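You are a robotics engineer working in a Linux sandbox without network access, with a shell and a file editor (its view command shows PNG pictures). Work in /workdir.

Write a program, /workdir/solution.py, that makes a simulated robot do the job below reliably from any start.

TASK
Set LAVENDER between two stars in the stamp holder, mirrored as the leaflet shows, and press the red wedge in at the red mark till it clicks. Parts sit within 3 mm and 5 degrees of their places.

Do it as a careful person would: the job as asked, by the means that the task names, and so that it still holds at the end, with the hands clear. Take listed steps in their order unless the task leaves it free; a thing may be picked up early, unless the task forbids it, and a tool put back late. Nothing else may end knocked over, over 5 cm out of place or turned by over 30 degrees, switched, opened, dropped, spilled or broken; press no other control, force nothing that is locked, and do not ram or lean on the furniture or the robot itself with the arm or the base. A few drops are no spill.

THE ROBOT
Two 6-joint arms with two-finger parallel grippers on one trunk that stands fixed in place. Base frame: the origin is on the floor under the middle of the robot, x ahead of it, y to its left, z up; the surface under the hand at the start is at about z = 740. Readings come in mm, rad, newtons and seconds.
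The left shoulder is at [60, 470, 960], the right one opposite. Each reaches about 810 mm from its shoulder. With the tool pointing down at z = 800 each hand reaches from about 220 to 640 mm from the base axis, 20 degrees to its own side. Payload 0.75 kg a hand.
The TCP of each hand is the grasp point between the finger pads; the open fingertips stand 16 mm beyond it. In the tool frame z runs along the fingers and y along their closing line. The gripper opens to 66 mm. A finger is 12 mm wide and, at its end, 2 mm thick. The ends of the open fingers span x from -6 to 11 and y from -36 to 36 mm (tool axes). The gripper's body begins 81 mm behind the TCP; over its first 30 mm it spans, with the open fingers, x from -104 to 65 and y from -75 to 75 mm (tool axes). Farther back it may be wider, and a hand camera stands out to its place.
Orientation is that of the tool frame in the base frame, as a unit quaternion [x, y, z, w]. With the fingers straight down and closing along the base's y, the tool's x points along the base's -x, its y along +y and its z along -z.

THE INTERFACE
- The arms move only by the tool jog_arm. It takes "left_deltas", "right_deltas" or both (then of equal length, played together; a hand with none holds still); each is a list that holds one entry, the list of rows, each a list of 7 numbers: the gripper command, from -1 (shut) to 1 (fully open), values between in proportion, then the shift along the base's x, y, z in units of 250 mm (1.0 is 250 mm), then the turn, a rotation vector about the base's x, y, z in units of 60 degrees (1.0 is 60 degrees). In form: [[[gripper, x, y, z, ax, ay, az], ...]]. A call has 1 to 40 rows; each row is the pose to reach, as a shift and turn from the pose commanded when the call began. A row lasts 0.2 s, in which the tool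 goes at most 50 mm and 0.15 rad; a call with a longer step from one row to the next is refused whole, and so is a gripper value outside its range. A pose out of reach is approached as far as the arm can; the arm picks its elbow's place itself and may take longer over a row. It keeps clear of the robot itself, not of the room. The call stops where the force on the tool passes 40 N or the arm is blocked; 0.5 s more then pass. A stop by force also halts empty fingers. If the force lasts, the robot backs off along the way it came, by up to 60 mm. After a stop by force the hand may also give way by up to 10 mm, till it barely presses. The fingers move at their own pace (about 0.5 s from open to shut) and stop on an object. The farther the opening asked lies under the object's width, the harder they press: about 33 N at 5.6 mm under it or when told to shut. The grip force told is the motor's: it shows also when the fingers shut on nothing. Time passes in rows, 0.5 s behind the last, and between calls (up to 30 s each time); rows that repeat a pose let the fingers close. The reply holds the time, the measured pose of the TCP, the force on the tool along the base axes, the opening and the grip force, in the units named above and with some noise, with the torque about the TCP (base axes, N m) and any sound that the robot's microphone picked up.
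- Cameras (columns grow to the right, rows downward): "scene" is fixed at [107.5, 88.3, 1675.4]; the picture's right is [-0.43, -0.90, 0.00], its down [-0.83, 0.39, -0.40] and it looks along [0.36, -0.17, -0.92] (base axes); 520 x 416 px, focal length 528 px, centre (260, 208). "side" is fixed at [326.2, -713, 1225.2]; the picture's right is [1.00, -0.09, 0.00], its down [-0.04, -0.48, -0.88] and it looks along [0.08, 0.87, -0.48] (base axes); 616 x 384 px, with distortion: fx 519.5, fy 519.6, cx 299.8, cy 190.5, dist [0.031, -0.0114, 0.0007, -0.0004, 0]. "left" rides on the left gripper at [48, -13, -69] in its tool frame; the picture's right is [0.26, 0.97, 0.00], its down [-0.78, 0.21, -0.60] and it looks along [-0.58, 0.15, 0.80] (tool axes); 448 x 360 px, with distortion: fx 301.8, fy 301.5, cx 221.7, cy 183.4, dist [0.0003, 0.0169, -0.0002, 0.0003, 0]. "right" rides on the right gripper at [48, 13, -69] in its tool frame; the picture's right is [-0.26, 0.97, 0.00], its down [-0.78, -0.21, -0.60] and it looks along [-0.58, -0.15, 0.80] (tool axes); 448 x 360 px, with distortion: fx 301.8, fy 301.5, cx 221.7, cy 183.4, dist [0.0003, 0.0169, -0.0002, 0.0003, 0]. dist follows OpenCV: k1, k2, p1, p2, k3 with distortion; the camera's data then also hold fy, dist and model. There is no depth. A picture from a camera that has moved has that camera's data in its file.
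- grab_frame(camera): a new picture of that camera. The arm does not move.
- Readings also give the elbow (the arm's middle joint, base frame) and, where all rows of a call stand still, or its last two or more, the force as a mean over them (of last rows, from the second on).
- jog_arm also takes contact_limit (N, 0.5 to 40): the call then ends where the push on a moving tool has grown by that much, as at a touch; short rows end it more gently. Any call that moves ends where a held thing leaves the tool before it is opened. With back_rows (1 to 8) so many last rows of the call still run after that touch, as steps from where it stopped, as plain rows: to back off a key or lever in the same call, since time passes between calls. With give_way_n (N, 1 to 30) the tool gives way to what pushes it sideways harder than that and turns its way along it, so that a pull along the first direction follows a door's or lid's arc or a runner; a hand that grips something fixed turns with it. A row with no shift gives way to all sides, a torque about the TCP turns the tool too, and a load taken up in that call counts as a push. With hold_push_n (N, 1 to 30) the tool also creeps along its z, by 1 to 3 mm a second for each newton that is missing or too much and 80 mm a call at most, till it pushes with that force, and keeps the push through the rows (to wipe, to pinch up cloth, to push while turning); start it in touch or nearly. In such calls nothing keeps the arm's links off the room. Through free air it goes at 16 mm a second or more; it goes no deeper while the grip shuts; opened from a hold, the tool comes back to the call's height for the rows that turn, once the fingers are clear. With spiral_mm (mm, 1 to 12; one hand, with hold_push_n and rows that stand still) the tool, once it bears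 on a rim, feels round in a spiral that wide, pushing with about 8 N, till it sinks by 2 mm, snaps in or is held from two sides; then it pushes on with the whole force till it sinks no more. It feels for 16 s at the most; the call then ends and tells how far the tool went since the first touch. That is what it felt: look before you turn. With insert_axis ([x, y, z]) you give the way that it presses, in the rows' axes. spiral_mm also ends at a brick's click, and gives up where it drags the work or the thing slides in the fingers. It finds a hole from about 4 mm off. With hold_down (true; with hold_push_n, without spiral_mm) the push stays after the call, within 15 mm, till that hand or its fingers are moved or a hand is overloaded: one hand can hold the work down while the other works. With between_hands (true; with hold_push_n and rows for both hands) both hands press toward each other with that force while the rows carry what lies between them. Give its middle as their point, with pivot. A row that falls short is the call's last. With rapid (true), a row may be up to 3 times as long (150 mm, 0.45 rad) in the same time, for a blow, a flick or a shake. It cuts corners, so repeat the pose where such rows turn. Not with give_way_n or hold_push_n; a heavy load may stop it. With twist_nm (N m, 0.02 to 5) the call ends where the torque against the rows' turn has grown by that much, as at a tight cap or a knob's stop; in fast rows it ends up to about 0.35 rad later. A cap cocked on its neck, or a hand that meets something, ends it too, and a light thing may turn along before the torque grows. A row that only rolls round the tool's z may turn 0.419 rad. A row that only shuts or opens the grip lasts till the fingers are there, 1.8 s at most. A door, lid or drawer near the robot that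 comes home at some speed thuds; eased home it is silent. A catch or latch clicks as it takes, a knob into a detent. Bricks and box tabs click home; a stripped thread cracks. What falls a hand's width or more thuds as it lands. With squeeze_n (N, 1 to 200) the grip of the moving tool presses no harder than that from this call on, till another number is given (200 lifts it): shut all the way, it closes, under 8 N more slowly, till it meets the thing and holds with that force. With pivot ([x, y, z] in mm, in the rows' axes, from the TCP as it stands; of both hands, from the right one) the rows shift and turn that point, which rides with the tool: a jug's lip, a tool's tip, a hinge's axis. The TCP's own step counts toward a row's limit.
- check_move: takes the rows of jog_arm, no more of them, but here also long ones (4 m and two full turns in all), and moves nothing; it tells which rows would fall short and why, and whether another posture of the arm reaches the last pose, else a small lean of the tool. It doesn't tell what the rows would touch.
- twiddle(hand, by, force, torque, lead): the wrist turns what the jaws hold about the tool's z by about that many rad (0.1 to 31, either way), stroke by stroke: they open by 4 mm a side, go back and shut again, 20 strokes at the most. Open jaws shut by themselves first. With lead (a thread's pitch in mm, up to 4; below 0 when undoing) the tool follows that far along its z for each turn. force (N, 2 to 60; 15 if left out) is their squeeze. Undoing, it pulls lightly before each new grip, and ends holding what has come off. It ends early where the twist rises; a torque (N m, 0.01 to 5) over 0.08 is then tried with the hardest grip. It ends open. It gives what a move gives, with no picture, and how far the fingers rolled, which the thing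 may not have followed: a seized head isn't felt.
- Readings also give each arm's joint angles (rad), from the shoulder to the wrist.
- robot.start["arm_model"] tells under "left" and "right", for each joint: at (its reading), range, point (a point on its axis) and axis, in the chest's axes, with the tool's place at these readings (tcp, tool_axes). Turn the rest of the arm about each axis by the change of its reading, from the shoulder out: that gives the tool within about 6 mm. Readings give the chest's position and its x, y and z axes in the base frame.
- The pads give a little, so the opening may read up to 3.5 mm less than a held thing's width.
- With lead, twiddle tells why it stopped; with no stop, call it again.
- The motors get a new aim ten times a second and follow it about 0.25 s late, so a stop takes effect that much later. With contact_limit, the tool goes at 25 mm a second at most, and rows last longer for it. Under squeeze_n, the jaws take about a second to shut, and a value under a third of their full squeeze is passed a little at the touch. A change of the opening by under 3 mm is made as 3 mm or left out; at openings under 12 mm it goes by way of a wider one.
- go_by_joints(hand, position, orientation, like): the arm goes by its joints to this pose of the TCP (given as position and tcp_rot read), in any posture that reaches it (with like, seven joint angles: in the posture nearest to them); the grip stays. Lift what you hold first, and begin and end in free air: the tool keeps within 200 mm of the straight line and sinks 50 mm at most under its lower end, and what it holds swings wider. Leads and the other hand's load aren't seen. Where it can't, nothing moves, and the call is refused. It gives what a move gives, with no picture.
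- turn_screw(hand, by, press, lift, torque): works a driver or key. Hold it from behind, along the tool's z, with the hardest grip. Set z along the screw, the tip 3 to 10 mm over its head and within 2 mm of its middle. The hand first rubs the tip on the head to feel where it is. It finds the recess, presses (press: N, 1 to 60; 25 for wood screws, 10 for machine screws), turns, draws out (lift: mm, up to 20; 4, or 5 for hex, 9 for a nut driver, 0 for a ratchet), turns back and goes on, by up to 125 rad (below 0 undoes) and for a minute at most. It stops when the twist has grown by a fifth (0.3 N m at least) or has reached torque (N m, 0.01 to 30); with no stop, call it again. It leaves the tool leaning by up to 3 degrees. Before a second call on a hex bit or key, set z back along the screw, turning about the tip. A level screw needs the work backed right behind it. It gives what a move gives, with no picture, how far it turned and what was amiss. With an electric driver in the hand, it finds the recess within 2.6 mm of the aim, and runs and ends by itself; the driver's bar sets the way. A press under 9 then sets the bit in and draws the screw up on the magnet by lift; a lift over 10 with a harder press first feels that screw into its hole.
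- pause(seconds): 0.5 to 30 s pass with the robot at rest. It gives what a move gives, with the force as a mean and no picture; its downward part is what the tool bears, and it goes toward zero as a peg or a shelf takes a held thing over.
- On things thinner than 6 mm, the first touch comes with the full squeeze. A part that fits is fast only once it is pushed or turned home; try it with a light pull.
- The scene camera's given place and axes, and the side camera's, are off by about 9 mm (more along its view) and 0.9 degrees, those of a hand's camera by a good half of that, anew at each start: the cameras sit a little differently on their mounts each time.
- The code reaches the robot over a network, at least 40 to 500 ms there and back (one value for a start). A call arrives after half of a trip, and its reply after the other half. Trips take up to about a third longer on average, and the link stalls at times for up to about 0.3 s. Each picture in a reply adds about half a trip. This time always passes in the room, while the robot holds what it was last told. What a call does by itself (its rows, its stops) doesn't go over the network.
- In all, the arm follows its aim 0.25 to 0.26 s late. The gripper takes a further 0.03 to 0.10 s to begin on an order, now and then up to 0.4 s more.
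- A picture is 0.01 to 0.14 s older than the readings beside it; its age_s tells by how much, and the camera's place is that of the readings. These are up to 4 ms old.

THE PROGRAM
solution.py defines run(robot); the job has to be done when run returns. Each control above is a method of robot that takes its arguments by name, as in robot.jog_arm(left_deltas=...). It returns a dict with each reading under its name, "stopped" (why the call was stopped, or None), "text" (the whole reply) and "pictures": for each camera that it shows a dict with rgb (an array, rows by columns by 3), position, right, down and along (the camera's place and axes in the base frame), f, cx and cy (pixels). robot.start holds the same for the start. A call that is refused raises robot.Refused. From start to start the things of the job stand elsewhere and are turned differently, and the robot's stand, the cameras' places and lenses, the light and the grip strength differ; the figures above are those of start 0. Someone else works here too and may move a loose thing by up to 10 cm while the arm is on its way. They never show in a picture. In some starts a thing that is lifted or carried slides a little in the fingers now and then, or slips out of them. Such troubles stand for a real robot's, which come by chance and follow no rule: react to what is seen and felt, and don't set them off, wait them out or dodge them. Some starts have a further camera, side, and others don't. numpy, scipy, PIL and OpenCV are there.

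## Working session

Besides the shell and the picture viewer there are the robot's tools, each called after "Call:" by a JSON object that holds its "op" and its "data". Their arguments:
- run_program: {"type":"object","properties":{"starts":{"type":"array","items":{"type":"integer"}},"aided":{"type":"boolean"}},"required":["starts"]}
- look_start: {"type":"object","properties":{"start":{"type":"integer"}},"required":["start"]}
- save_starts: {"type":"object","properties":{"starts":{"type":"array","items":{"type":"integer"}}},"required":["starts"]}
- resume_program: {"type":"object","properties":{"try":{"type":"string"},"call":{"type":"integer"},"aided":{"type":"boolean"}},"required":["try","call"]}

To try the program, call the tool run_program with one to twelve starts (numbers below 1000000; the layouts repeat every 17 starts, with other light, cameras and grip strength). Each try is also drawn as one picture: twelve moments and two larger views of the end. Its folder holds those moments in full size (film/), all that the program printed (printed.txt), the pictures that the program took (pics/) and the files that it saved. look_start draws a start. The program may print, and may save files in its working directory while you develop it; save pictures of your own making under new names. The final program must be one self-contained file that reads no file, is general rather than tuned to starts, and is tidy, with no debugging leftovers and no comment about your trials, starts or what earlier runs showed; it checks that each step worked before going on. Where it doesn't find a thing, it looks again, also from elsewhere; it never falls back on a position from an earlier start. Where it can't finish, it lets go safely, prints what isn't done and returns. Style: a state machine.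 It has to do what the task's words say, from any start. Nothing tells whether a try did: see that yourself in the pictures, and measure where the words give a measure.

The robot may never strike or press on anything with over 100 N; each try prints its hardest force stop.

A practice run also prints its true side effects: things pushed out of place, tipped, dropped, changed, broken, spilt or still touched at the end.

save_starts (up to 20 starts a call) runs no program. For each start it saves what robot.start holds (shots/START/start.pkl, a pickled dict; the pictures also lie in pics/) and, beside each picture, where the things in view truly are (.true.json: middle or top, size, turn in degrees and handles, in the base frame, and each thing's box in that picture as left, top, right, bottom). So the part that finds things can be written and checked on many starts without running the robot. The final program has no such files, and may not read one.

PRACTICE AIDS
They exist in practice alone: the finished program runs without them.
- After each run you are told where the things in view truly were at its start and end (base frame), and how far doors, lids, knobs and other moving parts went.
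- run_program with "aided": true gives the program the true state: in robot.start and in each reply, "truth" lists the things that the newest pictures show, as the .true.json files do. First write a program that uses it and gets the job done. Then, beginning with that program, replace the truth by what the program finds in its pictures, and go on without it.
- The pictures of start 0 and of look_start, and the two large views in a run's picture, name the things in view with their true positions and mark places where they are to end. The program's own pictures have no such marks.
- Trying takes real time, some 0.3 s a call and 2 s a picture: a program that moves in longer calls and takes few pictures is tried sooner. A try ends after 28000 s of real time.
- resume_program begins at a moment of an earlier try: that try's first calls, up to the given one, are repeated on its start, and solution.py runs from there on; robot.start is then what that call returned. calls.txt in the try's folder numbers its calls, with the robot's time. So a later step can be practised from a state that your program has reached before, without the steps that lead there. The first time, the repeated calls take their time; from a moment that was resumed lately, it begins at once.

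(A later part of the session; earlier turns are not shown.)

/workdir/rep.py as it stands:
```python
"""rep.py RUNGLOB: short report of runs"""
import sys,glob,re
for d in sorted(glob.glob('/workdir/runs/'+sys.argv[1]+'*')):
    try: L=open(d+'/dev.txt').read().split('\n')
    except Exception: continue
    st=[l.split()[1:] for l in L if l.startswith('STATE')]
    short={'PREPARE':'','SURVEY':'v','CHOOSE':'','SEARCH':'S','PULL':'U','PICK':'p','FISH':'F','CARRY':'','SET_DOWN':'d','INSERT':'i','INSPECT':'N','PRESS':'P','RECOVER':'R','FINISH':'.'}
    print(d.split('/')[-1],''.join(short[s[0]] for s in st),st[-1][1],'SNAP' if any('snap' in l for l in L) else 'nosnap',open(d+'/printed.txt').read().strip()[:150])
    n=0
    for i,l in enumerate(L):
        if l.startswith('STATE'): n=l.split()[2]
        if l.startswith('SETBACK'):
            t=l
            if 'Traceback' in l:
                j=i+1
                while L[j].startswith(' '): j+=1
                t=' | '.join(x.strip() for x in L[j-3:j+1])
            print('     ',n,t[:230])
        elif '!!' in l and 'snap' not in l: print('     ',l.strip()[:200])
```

```bash
cd /workdir && ls && python rep.py 032 && wc -l src/*.py && cat build.sh buildf.sh
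```

```text
ba0.py
build.sh
buildf.sh
c1.py
c2.py
c3.py
c4.py
c5.py
cams.npy
cast.py
devlib.py
dry.py
dumpw.py
e1.py
e2.py
e3.py
e4.py
e5.py
e6.py
e7.py
e8.py
e9.py
ed.py
fg.pkl
fg.py
fh.py
fr.py
fr2.py
fr3.py
fr4.py
g1.py
gl.pkl
gl.py
hc.py
hd.py
hd2.py
hm.py
hs.py
hv.py
jd.py
k0.py
km.py
km_chain.py
lean.py
letters.pkl
lo.py
mk.sh
pics
pr.py
rep.py
replay.py
rm.py
rm2.py
runs
s2.py
see.py
sheet.py
shots
solution.py
src
src_old012
src_old015
src_old017
src_old019
src_old021
src_old023
st.py
start0
t1.py
t2.py
t3.py
t4.py
t5.py
t6.py
truth.py
v
vis0.py
wf.py
wf2.py
wf3.py
wi.py
ws.py
wv.py
wv2.py
wz.py
x_h.py
x_leaf.py
xb.py
032_start2000 vpipSNpipdpipipdpiRNpipdpipipipdRNpdpipiNpiNP. 585 SNAP 
      259 SETBACK FAULT drop N [380.3, 19.0, 847.7] []
      !! call 259 the held thing left the tool []
      259 SETBACK the left arm was stopped: the held thing left the tool
      428 SETBACK FAULT drop L [495.0, -35.5, 834.8] []
      !! call 428 the held thing left the tool []
      428 SETBACK the right arm was stopped: the held thing left the tool
032_start2001 vpipipdpipipipdpipdRNpipipdpipiRNpiNpiP. 499 SNAP 
      280 SETBACK FAULT drop V [323.1, 156.5, 851.3] []
      !! call 280 the held thing left the tool []
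      280 SETBACK the left arm was stopped: the held thing left the tool
      414 SETBACK FAULT drop * [461.5, 29.9, 842.9] []
      !! call 414 the held thing left the tool []
      414 SETBACK the left arm was stopped: the held thing left the tool
032_start2002 vpipdRNpdppipipipdpipipipipdpiRNpipiNpiP. 519 SNAP 
      99 SETBACK FAULT drop R [524.4, -116.6, 841.7] []
      !! call 99 the held thing left the tool []
      99 SETBACK the right arm was stopped: the held thing left the tool
      403 SETBACK FAULT drop L [507.0, 120.9, 849.5] []
      !! call 403 the held thing left the tool []
      403 SETBACK the left arm was stopped: the held thing left the tool
032_start2003 vpipipipipdpipipipipdpiRNpdpiRNpdpipiNpiNP. 560 SNAP 
      348 SETBACK FAULT drop L [489.1, 50.6, 861.4] []
      !! call 348 the held thing left the tool []
      348 SETBACK the left arm was stopped: the held thing left the tool
      399 SETBACK FAULT drop L [433.9, 14.6, 850.0] []
      !! call 399 the held thing left the tool []
      399 SETBACK the left arm was stopped: the held thing left the tool
032_start2004 vpipdpipipipiRNpdRNpdpdpipdpipdpipdpipdpipdpiNpdpiNP. 668 SNAP 
      227 SETBACK FAULT drop N [385.3, -195.0, 837.0] []
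      !! call 227 the held thing left the tool []
      227 SETBACK the right arm was stopped: the held thing left the tool
      250 SETBACK FAULT drop None [408.6, -195.8, 819.0] []
      !! call 250 the held thing left the tool []
      250 SETBACK the right arm was stopped: the held thing left the tool
032_start2005 vpiRNpSNSNFRNSNFdRNpipdpipipipdpipdpipdpdSNpdpipdpipipiNpdpiP. 847 SNAP 
      71 SETBACK FAULT drop * [468.7, 170.7, 854.7] []
      !! call 71 the held thing left the tool []
      71 SETBACK the left arm was stopped: the held thing left the tool
      186 SETBACK the holder isn't where it was
      297 SETBACK FAULT drop None [392.9, 42.6, 831.1] []
      !! call 297 the held thing left the tool []
      297 SETBACK the left arm was stopped: the held thing left the tool
      418 SETBACK (local) poor holder fit
032_start2006 vpipSNSNFSNFSNFRNSNFRNSNFS. 412 nosnap Not done: 1 of 10 blocks are set and the wedge hasn't clicked; the holder or the next part can't be found or reached.
      261 SETBACK a stray part can't be reached
      352 SETBACK a stray part can't be reached
032_start2007 vpipipipipipiRNpdpipipipipdRNpdpdpiNpiP. 527 SNAP 
      213 SETBACK FAULT drop E [431.2, -6.0, 845.6] []
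      !! call 213 the held thing left the tool []
      213 SETBACK the left arm was stopped: the held thing left the tool
      299 SETBACK (local) poor holder fit
      299 SETBACK (local) poor holder fit
      385 SETBACK FAULT drop * [369.4, 6.3, 833.5] ['heard: thud']
      !! call 385 the held thing left the tool ['heard: thud']
      385 SETBACK the left arm was stopped: the held thing left the tool
    43 src/faults.py
    86 src/harness.py
   246 src/p1_base.py
   151 src/p2_arm.py
   428 src/p3_vision.py
   541 src/p4_world.py
   285 src/p5_plan.py
   564 src/p6_job.py
    77 src/x1.py
    92 src/x2.py
    19 src/x3.py
  2532 total
#!/bin/bash
# build.sh [job file] : dev build with harness
cd /workdir/src; cat p1_base.py p2_arm.py p3_vision.py p4_world.py p5_plan.py "$@" harness.py > ../solution.py
#!/bin/bash
cd /workdir; ./build.sh p6_job.py; sed "s/MODES_HERE/'$1'/" src/faults.py >> solution.py
```

```bash
cd /workdir && ls runs/032_start2006 && cat runs/032_start2006/printed.txt | tail -30 && tail -60 runs/032_start2006/dev.txt
```

```text
calls.txt
dev.txt
film
film.png
log.pkl
pics
printed.txt
snap.pkl
solution.py
Not done: 1 of 10 blocks are set and the wedge hasn't clicked; the holder or the next part can't be found or reached.
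  look 299 right corr [-0.3  0.1  0.6] [-0.1  0.2  0.3] sup H0.9 n 14
  look 305 left corr [-0.2  0.   0.5] [ 0.  -0.1 -0. ] sup H1.0 W1.0 V1.0 E0.9 T1.0 *1.0 E1.0 P0.9 M1.0 A1.0 n 14
  look 308 left corr [ 0.4 -0.1 -1.2] [0.  0.  0.2] sup H1.0 n 14
  look 311 left corr [-0.3  0.1  0.8] [-0.2 -0.  -0.1] sup H0.8 D1.0 P1.0 M0.8 A0.9 n 14
  look 314 left corr [ 0.1  0.2 -0.4] [ 0.2  0.  -0. ] sup H1.0 A1.0 n 14
  look 317 left corr [ 0.  -0.   0.3] [-0.1  0.   0. ] sup  n 14
  look 320 left corr [ 0. -0.  0.] [-0.  0.  0.] sup  n 14
  look 324 left corr [1.1 0.9 0.2] [-0.1  0.2 -0. ] sup H0.9 W1.0 V0.9 E0.9 *1.0 E1.0 P0.9 M0.8 A1.0 n 14
  look 327 left corr [-1.3 -0.8 -0.3] [ 0.1 -0.1 -0. ] sup H1.0 n 14
  look 330 left corr [ 0.3  0.  -0. ] [ 0. -0.  0.] sup H1.0 n 14
  look 333 left corr [0. 0. 0.] [-0. -0.  0.] sup  n 14
  look 336 left corr [0. 0. 0.] [-0. -0.  0.] sup H1.0 n 14
  look 342 right corr [ 0.8 -0.5 -0.9] [ 0.1 -0.2 -0.1] sup W1.0 V0.9 E0.9 *0.9 P0.8 M1.0 n 14
STATE CHOOSE 343
STATE INSPECT 343
  look 345 right corr [-0.1  0.8 -0.6] [-0.1 -0.2 -0.1] sup H0.6 P0.9 n 14
  look 351 left corr [-0.1  0.1  0.6] [ 0.  0. -0.] sup H0.9 *1.0 n 14
   row * 0.98 at -77.5 -0.5
   inspected 1 views 2 strays []
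STATE CHOOSE 352
MAP H(525,6) N(355,-211,0.18) L(350,-146,0.32) W(334,-48,lying,0.33) D(299,260,0.45) V(344,55,0.10) E(402,20,0.26) T(446,-193,0.30) *(433,-49,0.26) E(468,-147,0.18) P(440,104,0.17) M(445,199,0.10) A(517,246,0.14) ?(636,24,unposed,0.00)
STATE FISH 352
  look 354 left corr [ 0.1 -0.1 -0.4] [-0. -0. -0.] sup  n 14
SETBACK a stray part can't be reached
STATE RECOVER 355
  scan 359 n 13 -> 14
STATE CHOOSE 360
STATE INSPECT 360
  look 363 left corr [-0.1 -0.4 -0.3] [ 0.1 -0.1 -0.1] sup H0.9 *1.0 n 14
   row * 0.97 at -77.0 -0.5
   inspected 1 views 1 strays []
STATE CHOOSE 364
  look 366 left corr [0.1 0.2 0.1] [-0.  0.  0.] sup  n 14
  look 369 left corr [0. 0. 0.] [-0.  0.  0.] sup  n 14
MAP H(525,6) N(355,-211,0.18) L(350,-146,0.32) W(334,-48,lying,0.33) D(299,260,0.45) V(344,55,0.10) E(402,20,0.26) T(446,-193,0.30) *(433,-49,0.26) E(468,-147,0.18) P(440,104,0.17) M(445,199,0.10) A(517,246,0.14) ?(636,23,unposed,0.00)
STATE SEARCH 370
  scan 372 n 14 -> 14
  look 375 left corr [-0.1  0.2  0.6] [-0.1 -0.1  0.1] sup H1.0 P0.8 M1.0 n 14
  look 378 left corr [-0.1  0.2 -0.2] [-0.1  0.1 -0.1] sup H1.0 V1.0 E1.0 *1.0 P1.0 M0.9 n 14
  look 381 left corr [ 0.3 -0.2 -0.2] [ 0.1  0.1 -0. ] sup  n 14
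  look 384 left corr [-0.1 -0.  -0. ] [ 0.  0. -0.] sup H1.0 n 14
  look 387 left corr [0. 0. 0.] [-0. -0.  0.] sup  n 14
  look 390 left corr [0. 0. 0.] [-0. -0.  0.] sup  n 14
  look 396 right corr [-0.  -0.7  0.7] [0.1 0.2 0.1] sup W1.0 V0.8 E0.9 *0.9 P0.9 M1.0 n 14
  look 399 right corr [-0.   0.4 -0.6] [-0.1 -0.1 -0. ] sup H1.0 T1.0 E1.0 n 14
STATE CHOOSE 400
STATE INSPECT 400
  look 402 right corr [-0.2  0.3 -0.2] [ 0.  -0.1 -0.1] sup H0.6 P0.9 n 14
  look 408 left corr [-0.   0.1  0.3] [ 0. -0.  0.] sup H0.9 *1.0 n 14
   row * 0.98 at -77.5 -0.5
   inspected 1 views 2 strays []
STATE CHOOSE 409
MAP H(525,6) N(355,-211,0.18) L(350,-146,0.32) W(334,-48,lying,0.29) D(299,260,0.45) V(344,55,0.10) E(402,20,0.26) T(446,-193,0.69) *(433,-49,0.30) E(468,-147,0.46) P(440,104,0.22) M(445,199,0.32) A(517,246,0.14) ?(636,23,unposed,0.00)
STATE FISH 409
  look 411 left corr [ 0.1 -0.1 -0.2] [-0.  0.  0.] sup  n 14
STATE CHOOSE 412
MAP H(525,6) N(355,-211,0.18) L(350,-146,0.32) W(334,-48,lying,0.29) D(299,260,0.45) V(344,55,0.10) E(402,20,0.26) T(446,-193,0.69) *(433,-49,0.30) E(468,-147,0.46) P(440,104,0.22) M(445,199,0.32) A(517,246,0.14)
STATE SEARCH 412
STATE FINISH 412
  scan 414 n 13 -> 14
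```

```bash
cd /workdir && cat src/p1_base.py src/p2_arm.py
```

```text
"""Sets LAVENDER between two stars in the stamp holder and locks the row with the red wedge.

The scene camera gives a rough map. Every picture of a hand camera then refines, in one Kalman filter,
the places of the things and the errors of the arm. A small planner chooses hand and grasp, if need be
by way of the table, and a state machine carries the plan out and checks every step.

Lengths are in mm, angles in rad, poses are 4 x 4 matrices in the base frame.
"""
import contextlib
import copy
import enum
import functools
import itertools
import math
import re

import cv2
import numpy as np
from numpy.linalg import inv, norm
from scipy.spatial.transform import Rotation

DEG = math.pi / 180
HANDS = ("left", "right")

# ---------------------------------------------------------------- the things of the job

TABLE_Z = 740.0
WALL_X = 850.0
STAND_EDGE_X, STAND_Z = 200.0, 858.0
WORK_AREA = ((235.0, -560.0), (820.0, 660.0))
BLOCK_HALF = (8.0, 11.0, 13.0)
WEDGE_HALF = (6.0, 11.0, 17.0)
WEDGE_TAPER = (2.0, 10.0)
WEDGE_TIP = 2 * (WEDGE_HALF[0] - WEDGE_TAPER[0])
HOLDER_HALF = (105.0, 24.8, 17.0)
RIM_Z = TABLE_Z + 2 * HOLDER_HALF[2]
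LETTER_HEIGHT = 2.0
SLOT_HALF_LENGTH = 87.0
SLOT_HALF_WIDTH = 11.65
SLOT_DEPTH = 12.0
MARK_X = 96.0
LEAFLET_HALF_WIDTH = 210.0
LEAFLET_HEIGHT = 265.0
LEAFLET_LEAN = 24 * DEG

# From the plain end of the holder to the red mark: a stamp reads backwards.
ROW = "*" + "LAVENDER"[::-1] + "*"
SAME_WHEN_TURNED = ("*", "N")


def arc(x, y, rx, ry):
    """The left half of an ellipse, from its top to its bottom."""
    return [(x - rx * math.sin(a), y + ry * math.cos(a)) for a in np.linspace(0, math.pi, 9)]


# The mirrored letters as strokes on a block's top, seen from above.
BOWL = [(4.4, -7.7), (4.4, 7.7), *arc(0, 3.5, 4.8, 4.2), (4.4, -0.7)]
STROKES = {
    "*": [[(-x, -y), (x, y)] for x, y in ((0, 4.8), (4.2, 2.4), (4.2, -2.4))],
    "A": [[(-4.8, -7.7), (0, 7.7), (4.8, -7.7)], [(-3.2, -2.5), (3.2, -2.5)]],
    "D": [[(4.6, -7.7), (4.6, 7.7), *arc(1.5, 0, 6.3, 7.7), (4.6, -7.7)]],
    "E": [[(-4.8, 7.7), (4.8, 7.7), (4.8, -7.7), (-4.8, -7.7)], [(4.8, 0), (-2.8, 0)]],
    "L": [[(4.8, 7.7), (4.8, -7.7), (-4.8, -7.7)]],
    "M": [[(-4.8, -7.7), (-4.8, 7.7), (0, -2), (4.8, 7.7), (4.8, -7.7)]],
    "N": [[(-4.8, 7.7), (-4.8, -7.7), (4.8, 7.7), (4.8, -7.7)]],
    "P": [BOWL],
    "R": [BOWL, [(0.3, -0.7), (-4.8, -7.7)]],
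    "T": [[(-4.8, 7.7), (4.8, 7.7)], [(0, 7.7), (0, -7.7)]],
    "V": [[(-4.8, 7.7), (0, -7.7), (4.8, 7.7)]],
}

# ---------------------------------------------------------------- poses


def rot_x(a):
    return np.array([[1, 0, 0], [0, math.cos(a), -math.sin(a)], [0, math.sin(a), math.cos(a)]])


def rot_y(a):
    return np.array([[math.cos(a), 0, math.sin(a)], [0, 1, 0], [-math.sin(a), 0, math.cos(a)]])


def rot_z(a):
    return np.array([[math.cos(a), -math.sin(a), 0], [math.sin(a), math.cos(a), 0], [0, 0, 1]])


def frame(rotation=np.eye(3), position=(0, 0, 0)):
    pose = np.eye(4)
    pose[:3, :3], pose[:3, 3] = rotation, position
    return pose


def apply(pose, points):
    return np.asarray(points) @ pose[:3, :3].T + pose[:3, 3]


def shifted(pose, shift):
    return frame(pose[:3, :3], pose[:3, 3] + shift)


def raised(pose, height):
    return shifted(pose, (0, 0, height))


def nudged(pose, step):
    """The pose shifted by step[:3] and turned about its own origin by the rotation vector step[3:]."""
    turn = cv2.Rodrigues(np.array(step[3:], float))[0]
    return frame(turn @ pose[:3, :3], pose[:3, 3] + step[:3])


def step_between(start, end):
    """The step that nudges start onto end."""
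    turn = Rotation.from_matrix(end[:3, :3] @ start[:3, :3].T).as_rotvec()
    return np.r_[end[:3, 3] - start[:3, 3], turn]


def slopes(function, values, delta=1e-5):
    """How the pose function(values) moves with each value, as a 6 x n matrix."""
    here = function(values)
    columns = []
    for change in np.eye(len(values)) * delta:
        there = function(values + change)
        turn = there[:3, :3] @ here[:3, :3].T
        columns.append([*(there[:3, 3] - here[:3, 3]), turn[2, 1], turn[0, 2], turn[1, 0]])
    return np.array(columns).T / delta


def grid(*axes):
    return np.array(list(itertools.product(*axes)), float)


# ---------------------------------------------------------------- the arms' kinematics

SHOULDER = {"left": np.array([60.0, 470.0, 960.0]), "right": np.array([60.0, -470.0, 960.0])}
UPPER_ARM = np.array([59.55, 0.0, 300.0])
FOREARM = 300.0
WRIST_TO_TCP = 199.75
REACH = 601.0
JOINT_RANGE = np.array([[-2.0, -1.0, 0.42, -1.7, 0.3, -2.95], [2.0, 1.19, 2.6, 1.7, 2.13, 2.95]])
COMMAND_RANGE = np.array([[-2.5, -1.5, 0.33, -3.0, 0.1, -3.03], [2.5, 1.21, 3.0, 3.0, 2.18, 3.03]])


def joint_frames(hand, q):
    """The turns of upper arm, forearm and tool, and the places of elbow and wrist."""
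    upper = rot_z(q[0]) @ rot_y(q[1])
    fore = upper @ rot_y(q[2])
    elbow = SHOULDER[hand] + upper @ UPPER_ARM
    return upper, fore, fore @ rot_z(q[3]) @ rot_y(q[4]) @ rot_z(q[5]), elbow, elbow + FOREARM * fore[:, 2]


def forward(hand, q):
    _, _, tool, _, wrist = joint_frames(hand, q)
    return frame(tool, wrist + WRIST_TO_TCP * tool[:, 2])


def wrist_offset(hand, tool):
    return tool[:3, 3] - WRIST_TO_TCP * tool[:3, 2] - SHOULDER[hand]


def inverse(hand, tool):
    """The joint angles for a tool pose; for one out of reach, those of the stretched arm."""
    x, y, z = wrist_offset(hand, tool)
    upper, bend = math.hypot(UPPER_ARM[0], UPPER_ARM[2]), math.atan2(UPPER_ARM[0], UPPER_ARM[2])
    cosine = (x * x + y * y + z * z - upper ** 2 - FOREARM ** 2) / (2 * upper * FOREARM)
    fold = math.acos(min(max(cosine, -1.0), 0.9995))
    waist = math.atan2(y, x)
    shoulder = math.atan2(math.hypot(x, y), z) - bend - math.atan2(FOREARM * math.sin(fold),
                                                                   upper + FOREARM * math.cos(fold))
    rest = (rot_z(waist) @ rot_y(shoulder + fold + bend)).T @ tool[:3, :3]
    return np.array([waist, shoulder, fold + bend, math.atan2(rest[1, 2], rest[0, 2]),
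                     math.acos(min(max(rest[2, 2], -1.0), 1.0)), math.atan2(rest[2, 1], -rest[2, 0])])


def loads(hand, q):
    """Roughly the torque (N m) that the arm's own weight puts on each joint."""
    upper, fore, tool, elbow, wrist = joint_frames(hand, q)
    shoulder = SHOULDER[hand]
    masses = [(0.8, (shoulder + elbow) / 2), (1.0, (elbow + wrist) / 2), (0.9, wrist + 90 * tool[:, 2])]
    joints = [(upper[:, 1], shoulder, masses), (upper[:, 1], elbow, masses[1:]),
              (fore[:, 2], wrist, masses[2:]), ((fore @ rot_z(q[3]))[:, 1], wrist, masses[2:])]
    torques = [sum(0.00981 * m * (a[1] * (c[0] - p[0]) - a[0] * (c[1] - p[1])) for m, c in borne)
               for a, p, borne in joints]
    return np.array([0.0, *torques, 0.0])


# An arm's errors: joint offsets, give under load, place of the shoulder, and a rest that holds near one posture.
ERROR_SPREAD = np.r_[[0.04] * 6, 0.004, 0.008, 0.03, 0.03, [5.0] * 3, [0.01] * 3, [0.6] * 3, [0.003] * 3]
LOCAL_ERRORS = slice(16, 22)
USUAL_LOAD = np.array([0.0, 8.0, 3.8, 0.0, 0.0, 0.0])


def joint_errors(hand, q, errors):
    return errors[:6] + (loads(hand, q) - USUAL_LOAD) * np.r_[0, errors[6:10], 0]


def shoulder_error(hand, errors):
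    return nudged(frame(position=SHOULDER[hand]), errors[10:16]) @ frame(position=-SHOULDER[hand])


def true_tool(hand, q, errors):
    """Where the tool truly is when the joints read q."""
    bent = forward(hand, q + joint_errors(hand, q, errors))
    return nudged(shoulder_error(hand, errors) @ bent, errors[LOCAL_ERRORS])


def joint_readings(hand, tool, errors):
    """What the joints read when the tool truly has this pose."""
    q = bent = inverse(hand, inv(shoulder_error(hand, errors)) @ nudged(tool, -errors[LOCAL_ERRORS]))
    for _ in range(2):
        q = bent - joint_errors(hand, q, errors)
    return q


# ---------------------------------------------------------------- the gripper, in the tool frame

FINGERTIP = 16.0
PAD_MIDDLE = np.array([1.5, 0.0, FINGERTIP])
FULL_OPENING = 66.0
LEFT_CAMERA = frame(Rotation.from_matrix(np.transpose([[0.25631, 0.96659, 0.00041], [-0.77545, 0.20588, -0.5969],
                                                       [-0.57704, 0.15267, 0.80232]])).as_matrix(),
                    (47.735, -12.668, -70.28))
CAMERA_MOUNT = {"left": LEFT_CAMERA, "right": np.diag([1, -1, 1, 1]) @ LEFT_CAMERA @ np.diag([-1, 1, 1, 1])}

# The outline of a finger as its hand's camera sees it; y counts outward from the pad.
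FINGER_OUTLINE = np.array([[[8.04, 2.85, 13.96], [15.0, 17.05, -19.75]],
                           [[4.12, 0.0, 15.73], [-1.87, -0.03, 15.6]],
                           [[-3.25, 0.25, 12.38], [-17.03, 4.07, -26.42]]])

GRIPPER_BODY = np.vstack([
    grid(np.linspace(-30, 38, 5), np.linspace(-75, 75, 11), (-81, -105)),
    grid((46, 67), (-26, -13, 0, 13, 26), (-69, -80, -92)),
    grid((-104, -82, -60), (-22, 0, 22), (-106,)),
    grid((-119,), (-22, 0, 22), (-125, -147)),
    grid((-45, 0, 45), (-45, 0, 45), (-150, -210))])


@functools.lru_cache
def finger_points(opening):
    points = []
    for back in (0, 4, 9, 15, 22, 30, 40, 55, 75):
        inner, outer = opening / 2 + 0.08 * back, opening / 2 + 2.5 + 0.4 * min(back, 50)
        points.append(grid(np.linspace(-4 - 0.33 * back, 8 + 0.3 * back, 3), (-outer, -inner, inner, outer),
                           (FINGERTIP - back,)))
    return np.vstack(points)


# ---------------------------------------------------------------- moving an arm


class Setback(Exception):
    """A step didn't go as planned."""


class Arm:
    """Brings the true tool to a pose, against the arm's errors, its sag and its joints' friction."""

    SAG = np.array([0.0, -0.145, -0.132, -0.8, -0.5, 0.0]) * DEG
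    FRICTION = np.array([0.26, 0.28, 0.12, 0.11, 0.08, 0.22]) * DEG
    FRICTION_PER_LOAD = np.array([0.0, 0.052, 0.036, 0.0, 0.0, 0.0]) * DEG
    GIVE_TO_FORCE = 1.4
    STILL = 0.02 * DEG

    def __init__(self, robot, hand, errors):
        self.robot, self.hand, self.errors = robot, hand, errors
        self.camera, self.mount, self.mount_known = Camera(robot, hand), CAMERA_MOUNT[hand], False
        self.opening = FULL_OPENING
        self.lag_bias = np.zeros((2, 6))
        self.shunned = []
        self.clicked = self.surveyed = False
        self.note(robot.start)
        self.guess_command()

    def note(self, reply):
        self.reply = reply
        self.clicked |= bool(re.search("heard:.*(snap|click)", reply.get("text", "")))
        turn = Rotation.from_quat(reply[self.hand + "_tcp_rot"]).as_matrix()
        self.joints = inverse(self.hand, frame(turn, reply[self.hand + "_position"]))
        self.width = reply[self.hand + "_width"]

    def guess_command(self):
        self.command, self.command_known = self.joints + self.lags(self.joints).mean(0), False

    def anchor_command(self):
        """Jogs are relative, so after a stop the commanded pose is set anew. The arm must be in free air."""
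        pose = forward(self.hand, self.command)
        self.note(self.robot.go_by_joints(hand=self.hand, position=pose[:3, 3].tolist(),
                                          orientation=Rotation.from_matrix(pose[:3, :3]).as_quat().tolist()))
        self.command_known = True

    def tool(self):
        return true_tool(self.hand, self.joints, self.errors)

    def joints_for(self, tool):
        return joint_readings(self.hand, tool, self.errors)

    def reaches(self, tool, spare=0.0):
        """The joint angles for this pose, or None where the arm can't take it with so many mm to spare."""
        if norm(wrist_offset(self.hand, tool) - self.errors[10:13]) > REACH - spare:
            return None
        q, margin = self.joints_for(tool), spare * np.array([0.01, 0.006, 0.018, 0.01, 0.006, 0.02])
        if spare and any(abs(q - posture).max() < 0.12 for posture in self.shunned):
            return None
        return q if (JOINT_RANGE[0] + margin < q).all() and (q < JOINT_RANGE[1] - margin).all() else None

    def lags(self, q, extra_load=0.0):
        """How far the command leads each joint that has come to q falling (row 0) or rising (row 1)."""
        load = loads(self.hand, q) + extra_load
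        band = self.FRICTION + self.FRICTION_PER_LOAD * abs(load)
        return self.SAG * load + np.array([-band, band]) + self.lag_bias

    def commands_for(self, path):
        """The commands that lead the joints through these angles; a joint with nothing to do keeps its own."""
        at, commands = self.joints, [self.command]
        for q in path:
            falling, rising = q + self.lags(q)
            up, down = q > at + self.STILL, q < at - self.STILL
            commands.append(np.select([up, down], [rising, falling], np.clip(commands[-1], falling, rising)))
            at = np.where(up | down, q, at)
        return np.clip(commands, *COMMAND_RANGE)

    def learn_lags(self, before):
        """Corrects the lags from where the joints have come to rest after a slow move in free air."""
        miss = np.clip(self.command - self.joints - self.lags(self.joints), -0.4 * DEG, 0.4 * DEG)
        falling = np.where(self.joints < before - 0.003, miss[0], np.minimum(miss[0], 0))
        rising = np.where(self.joints > before + 0.003, miss[1], np.maximum(miss[1], 0))
        self.lag_bias += np.array([[0.3, 0.1], [0.1, 0.3]]) @ [falling, rising]

    def send(self, commands, **options):
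        """Runs through these joint commands, a row each."""
        grip = self.opening / (FULL_OPENING / 2) - 1
        for first in range(0, len(commands), 22):
            part, start = commands[first:first + 22], forward(self.hand, self.command)
            steps = [step_between(start, forward(self.hand, q)) for q in part]
            rows = [[grip, *map(float, step[:3] / 250), *map(float, step[3:] / (60 * DEG))] for step in steps]
            self.note(self.robot.jog_arm(**{self.hand + "_deltas": [rows]}, **options))
            self.command = part[-1]
            if self.reply["stopped"] or "out of reach" in self.reply["text"]:
                self.guess_command()
                if not self.reply["stopped"]:
                    self.shunned.append(commands[-1])
                raise Setback(f"the {self.hand} arm was stopped: {self.reply['stopped'] or 'out of reach'}")

    def follow(self, path, pace=0.9):
        """Moves through a list of joint angles; pace is a share of the top speed."""
        def durations(points):
            poses = [forward(self.hand, q) for q in points]
            steps = np.array([step_between(a, b) for a, b in zip(poses, poses[1:])])
            return np.maximum(norm(steps[:, :3], axis=1) / 42, norm(steps[:, 3:], axis=1) / 0.125) + 1e-9

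        dense = np.vstack([np.linspace(a, b, 13)[1:] for a, b in zip([self.joints, *path], path)])
        commands = self.commands_for(dense)
        time = np.cumsum([0, *np.maximum(durations([self.joints, *dense]) / pace, durations(commands))])
        rows = math.ceil(time[-1])
        moments = np.cumsum([0.5] + [1.0] * (rows - 1) + [0.5, 0.0]) * time[-1] / rows
        self.send(np.column_stack([np.interp(moments, time, angles) for angles in commands.T]))

    def move(self, *tools, pace=0.3):
        """Moves the true tool through poses nearby, in straight lines."""
        path = []
        for start, end in zip([self.tool(), *tools], tools):
            step = step_between(start, end)
            legs = math.ceil(norm(step[:3]) / 20 + 1e-6)
            path += [self.joints_for(nudged(start, step * (leg + 1) / legs)) for leg in range(legs)]
        self.follow(path, pace)

    def approach(self, tool, tolerance=math.inf):
        """Moves to a pose in free air, and once more if the readings put the tool further off than the tolerance."""
        for _ in range(2):
            before = self.joints
            self.move(tool, pace=0.15)
            self.learn_lags(before)
            if norm(step_between(self.tool(), tool)[:3]) < tolerance:
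                break

    def push_down(self, force, shift=(0, 0, 0)):
        """Leads the joints so far that the tool, which rests on something, bears straight down with this force."""
        torques = self.GIVE_TO_FORCE * force / 1000 * slopes(functools.partial(forward, self.hand), self.joints)[2]
        falling, rising = self.joints_for(shifted(self.tool(), shift)) + self.lags(self.joints, torques)
        goal = np.select([torques < -0.2, torques > 0.2], [rising, falling], np.clip(self.command, falling, rising))
        self.send([*np.linspace(self.command, np.clip(goal, *COMMAND_RANGE), 5)[1:]])

    def set_opening(self, opening):
        self.opening = opening
        self.send([self.command] * 2)

    def picture(self):
        """A picture of the hand's camera, taken at rest, with the fingers masked."""
        self.note(self.robot.pause(seconds=0.5))
        view = self.camera.view()
        view.pose = self.mount
        points = finger_points(self.width)
        for side in (1, -1):
            view.covered |= view.silhouette(points[points[:, 1] * side >= 0])
        view.pose = self.tool() @ self.mount
        return view
```

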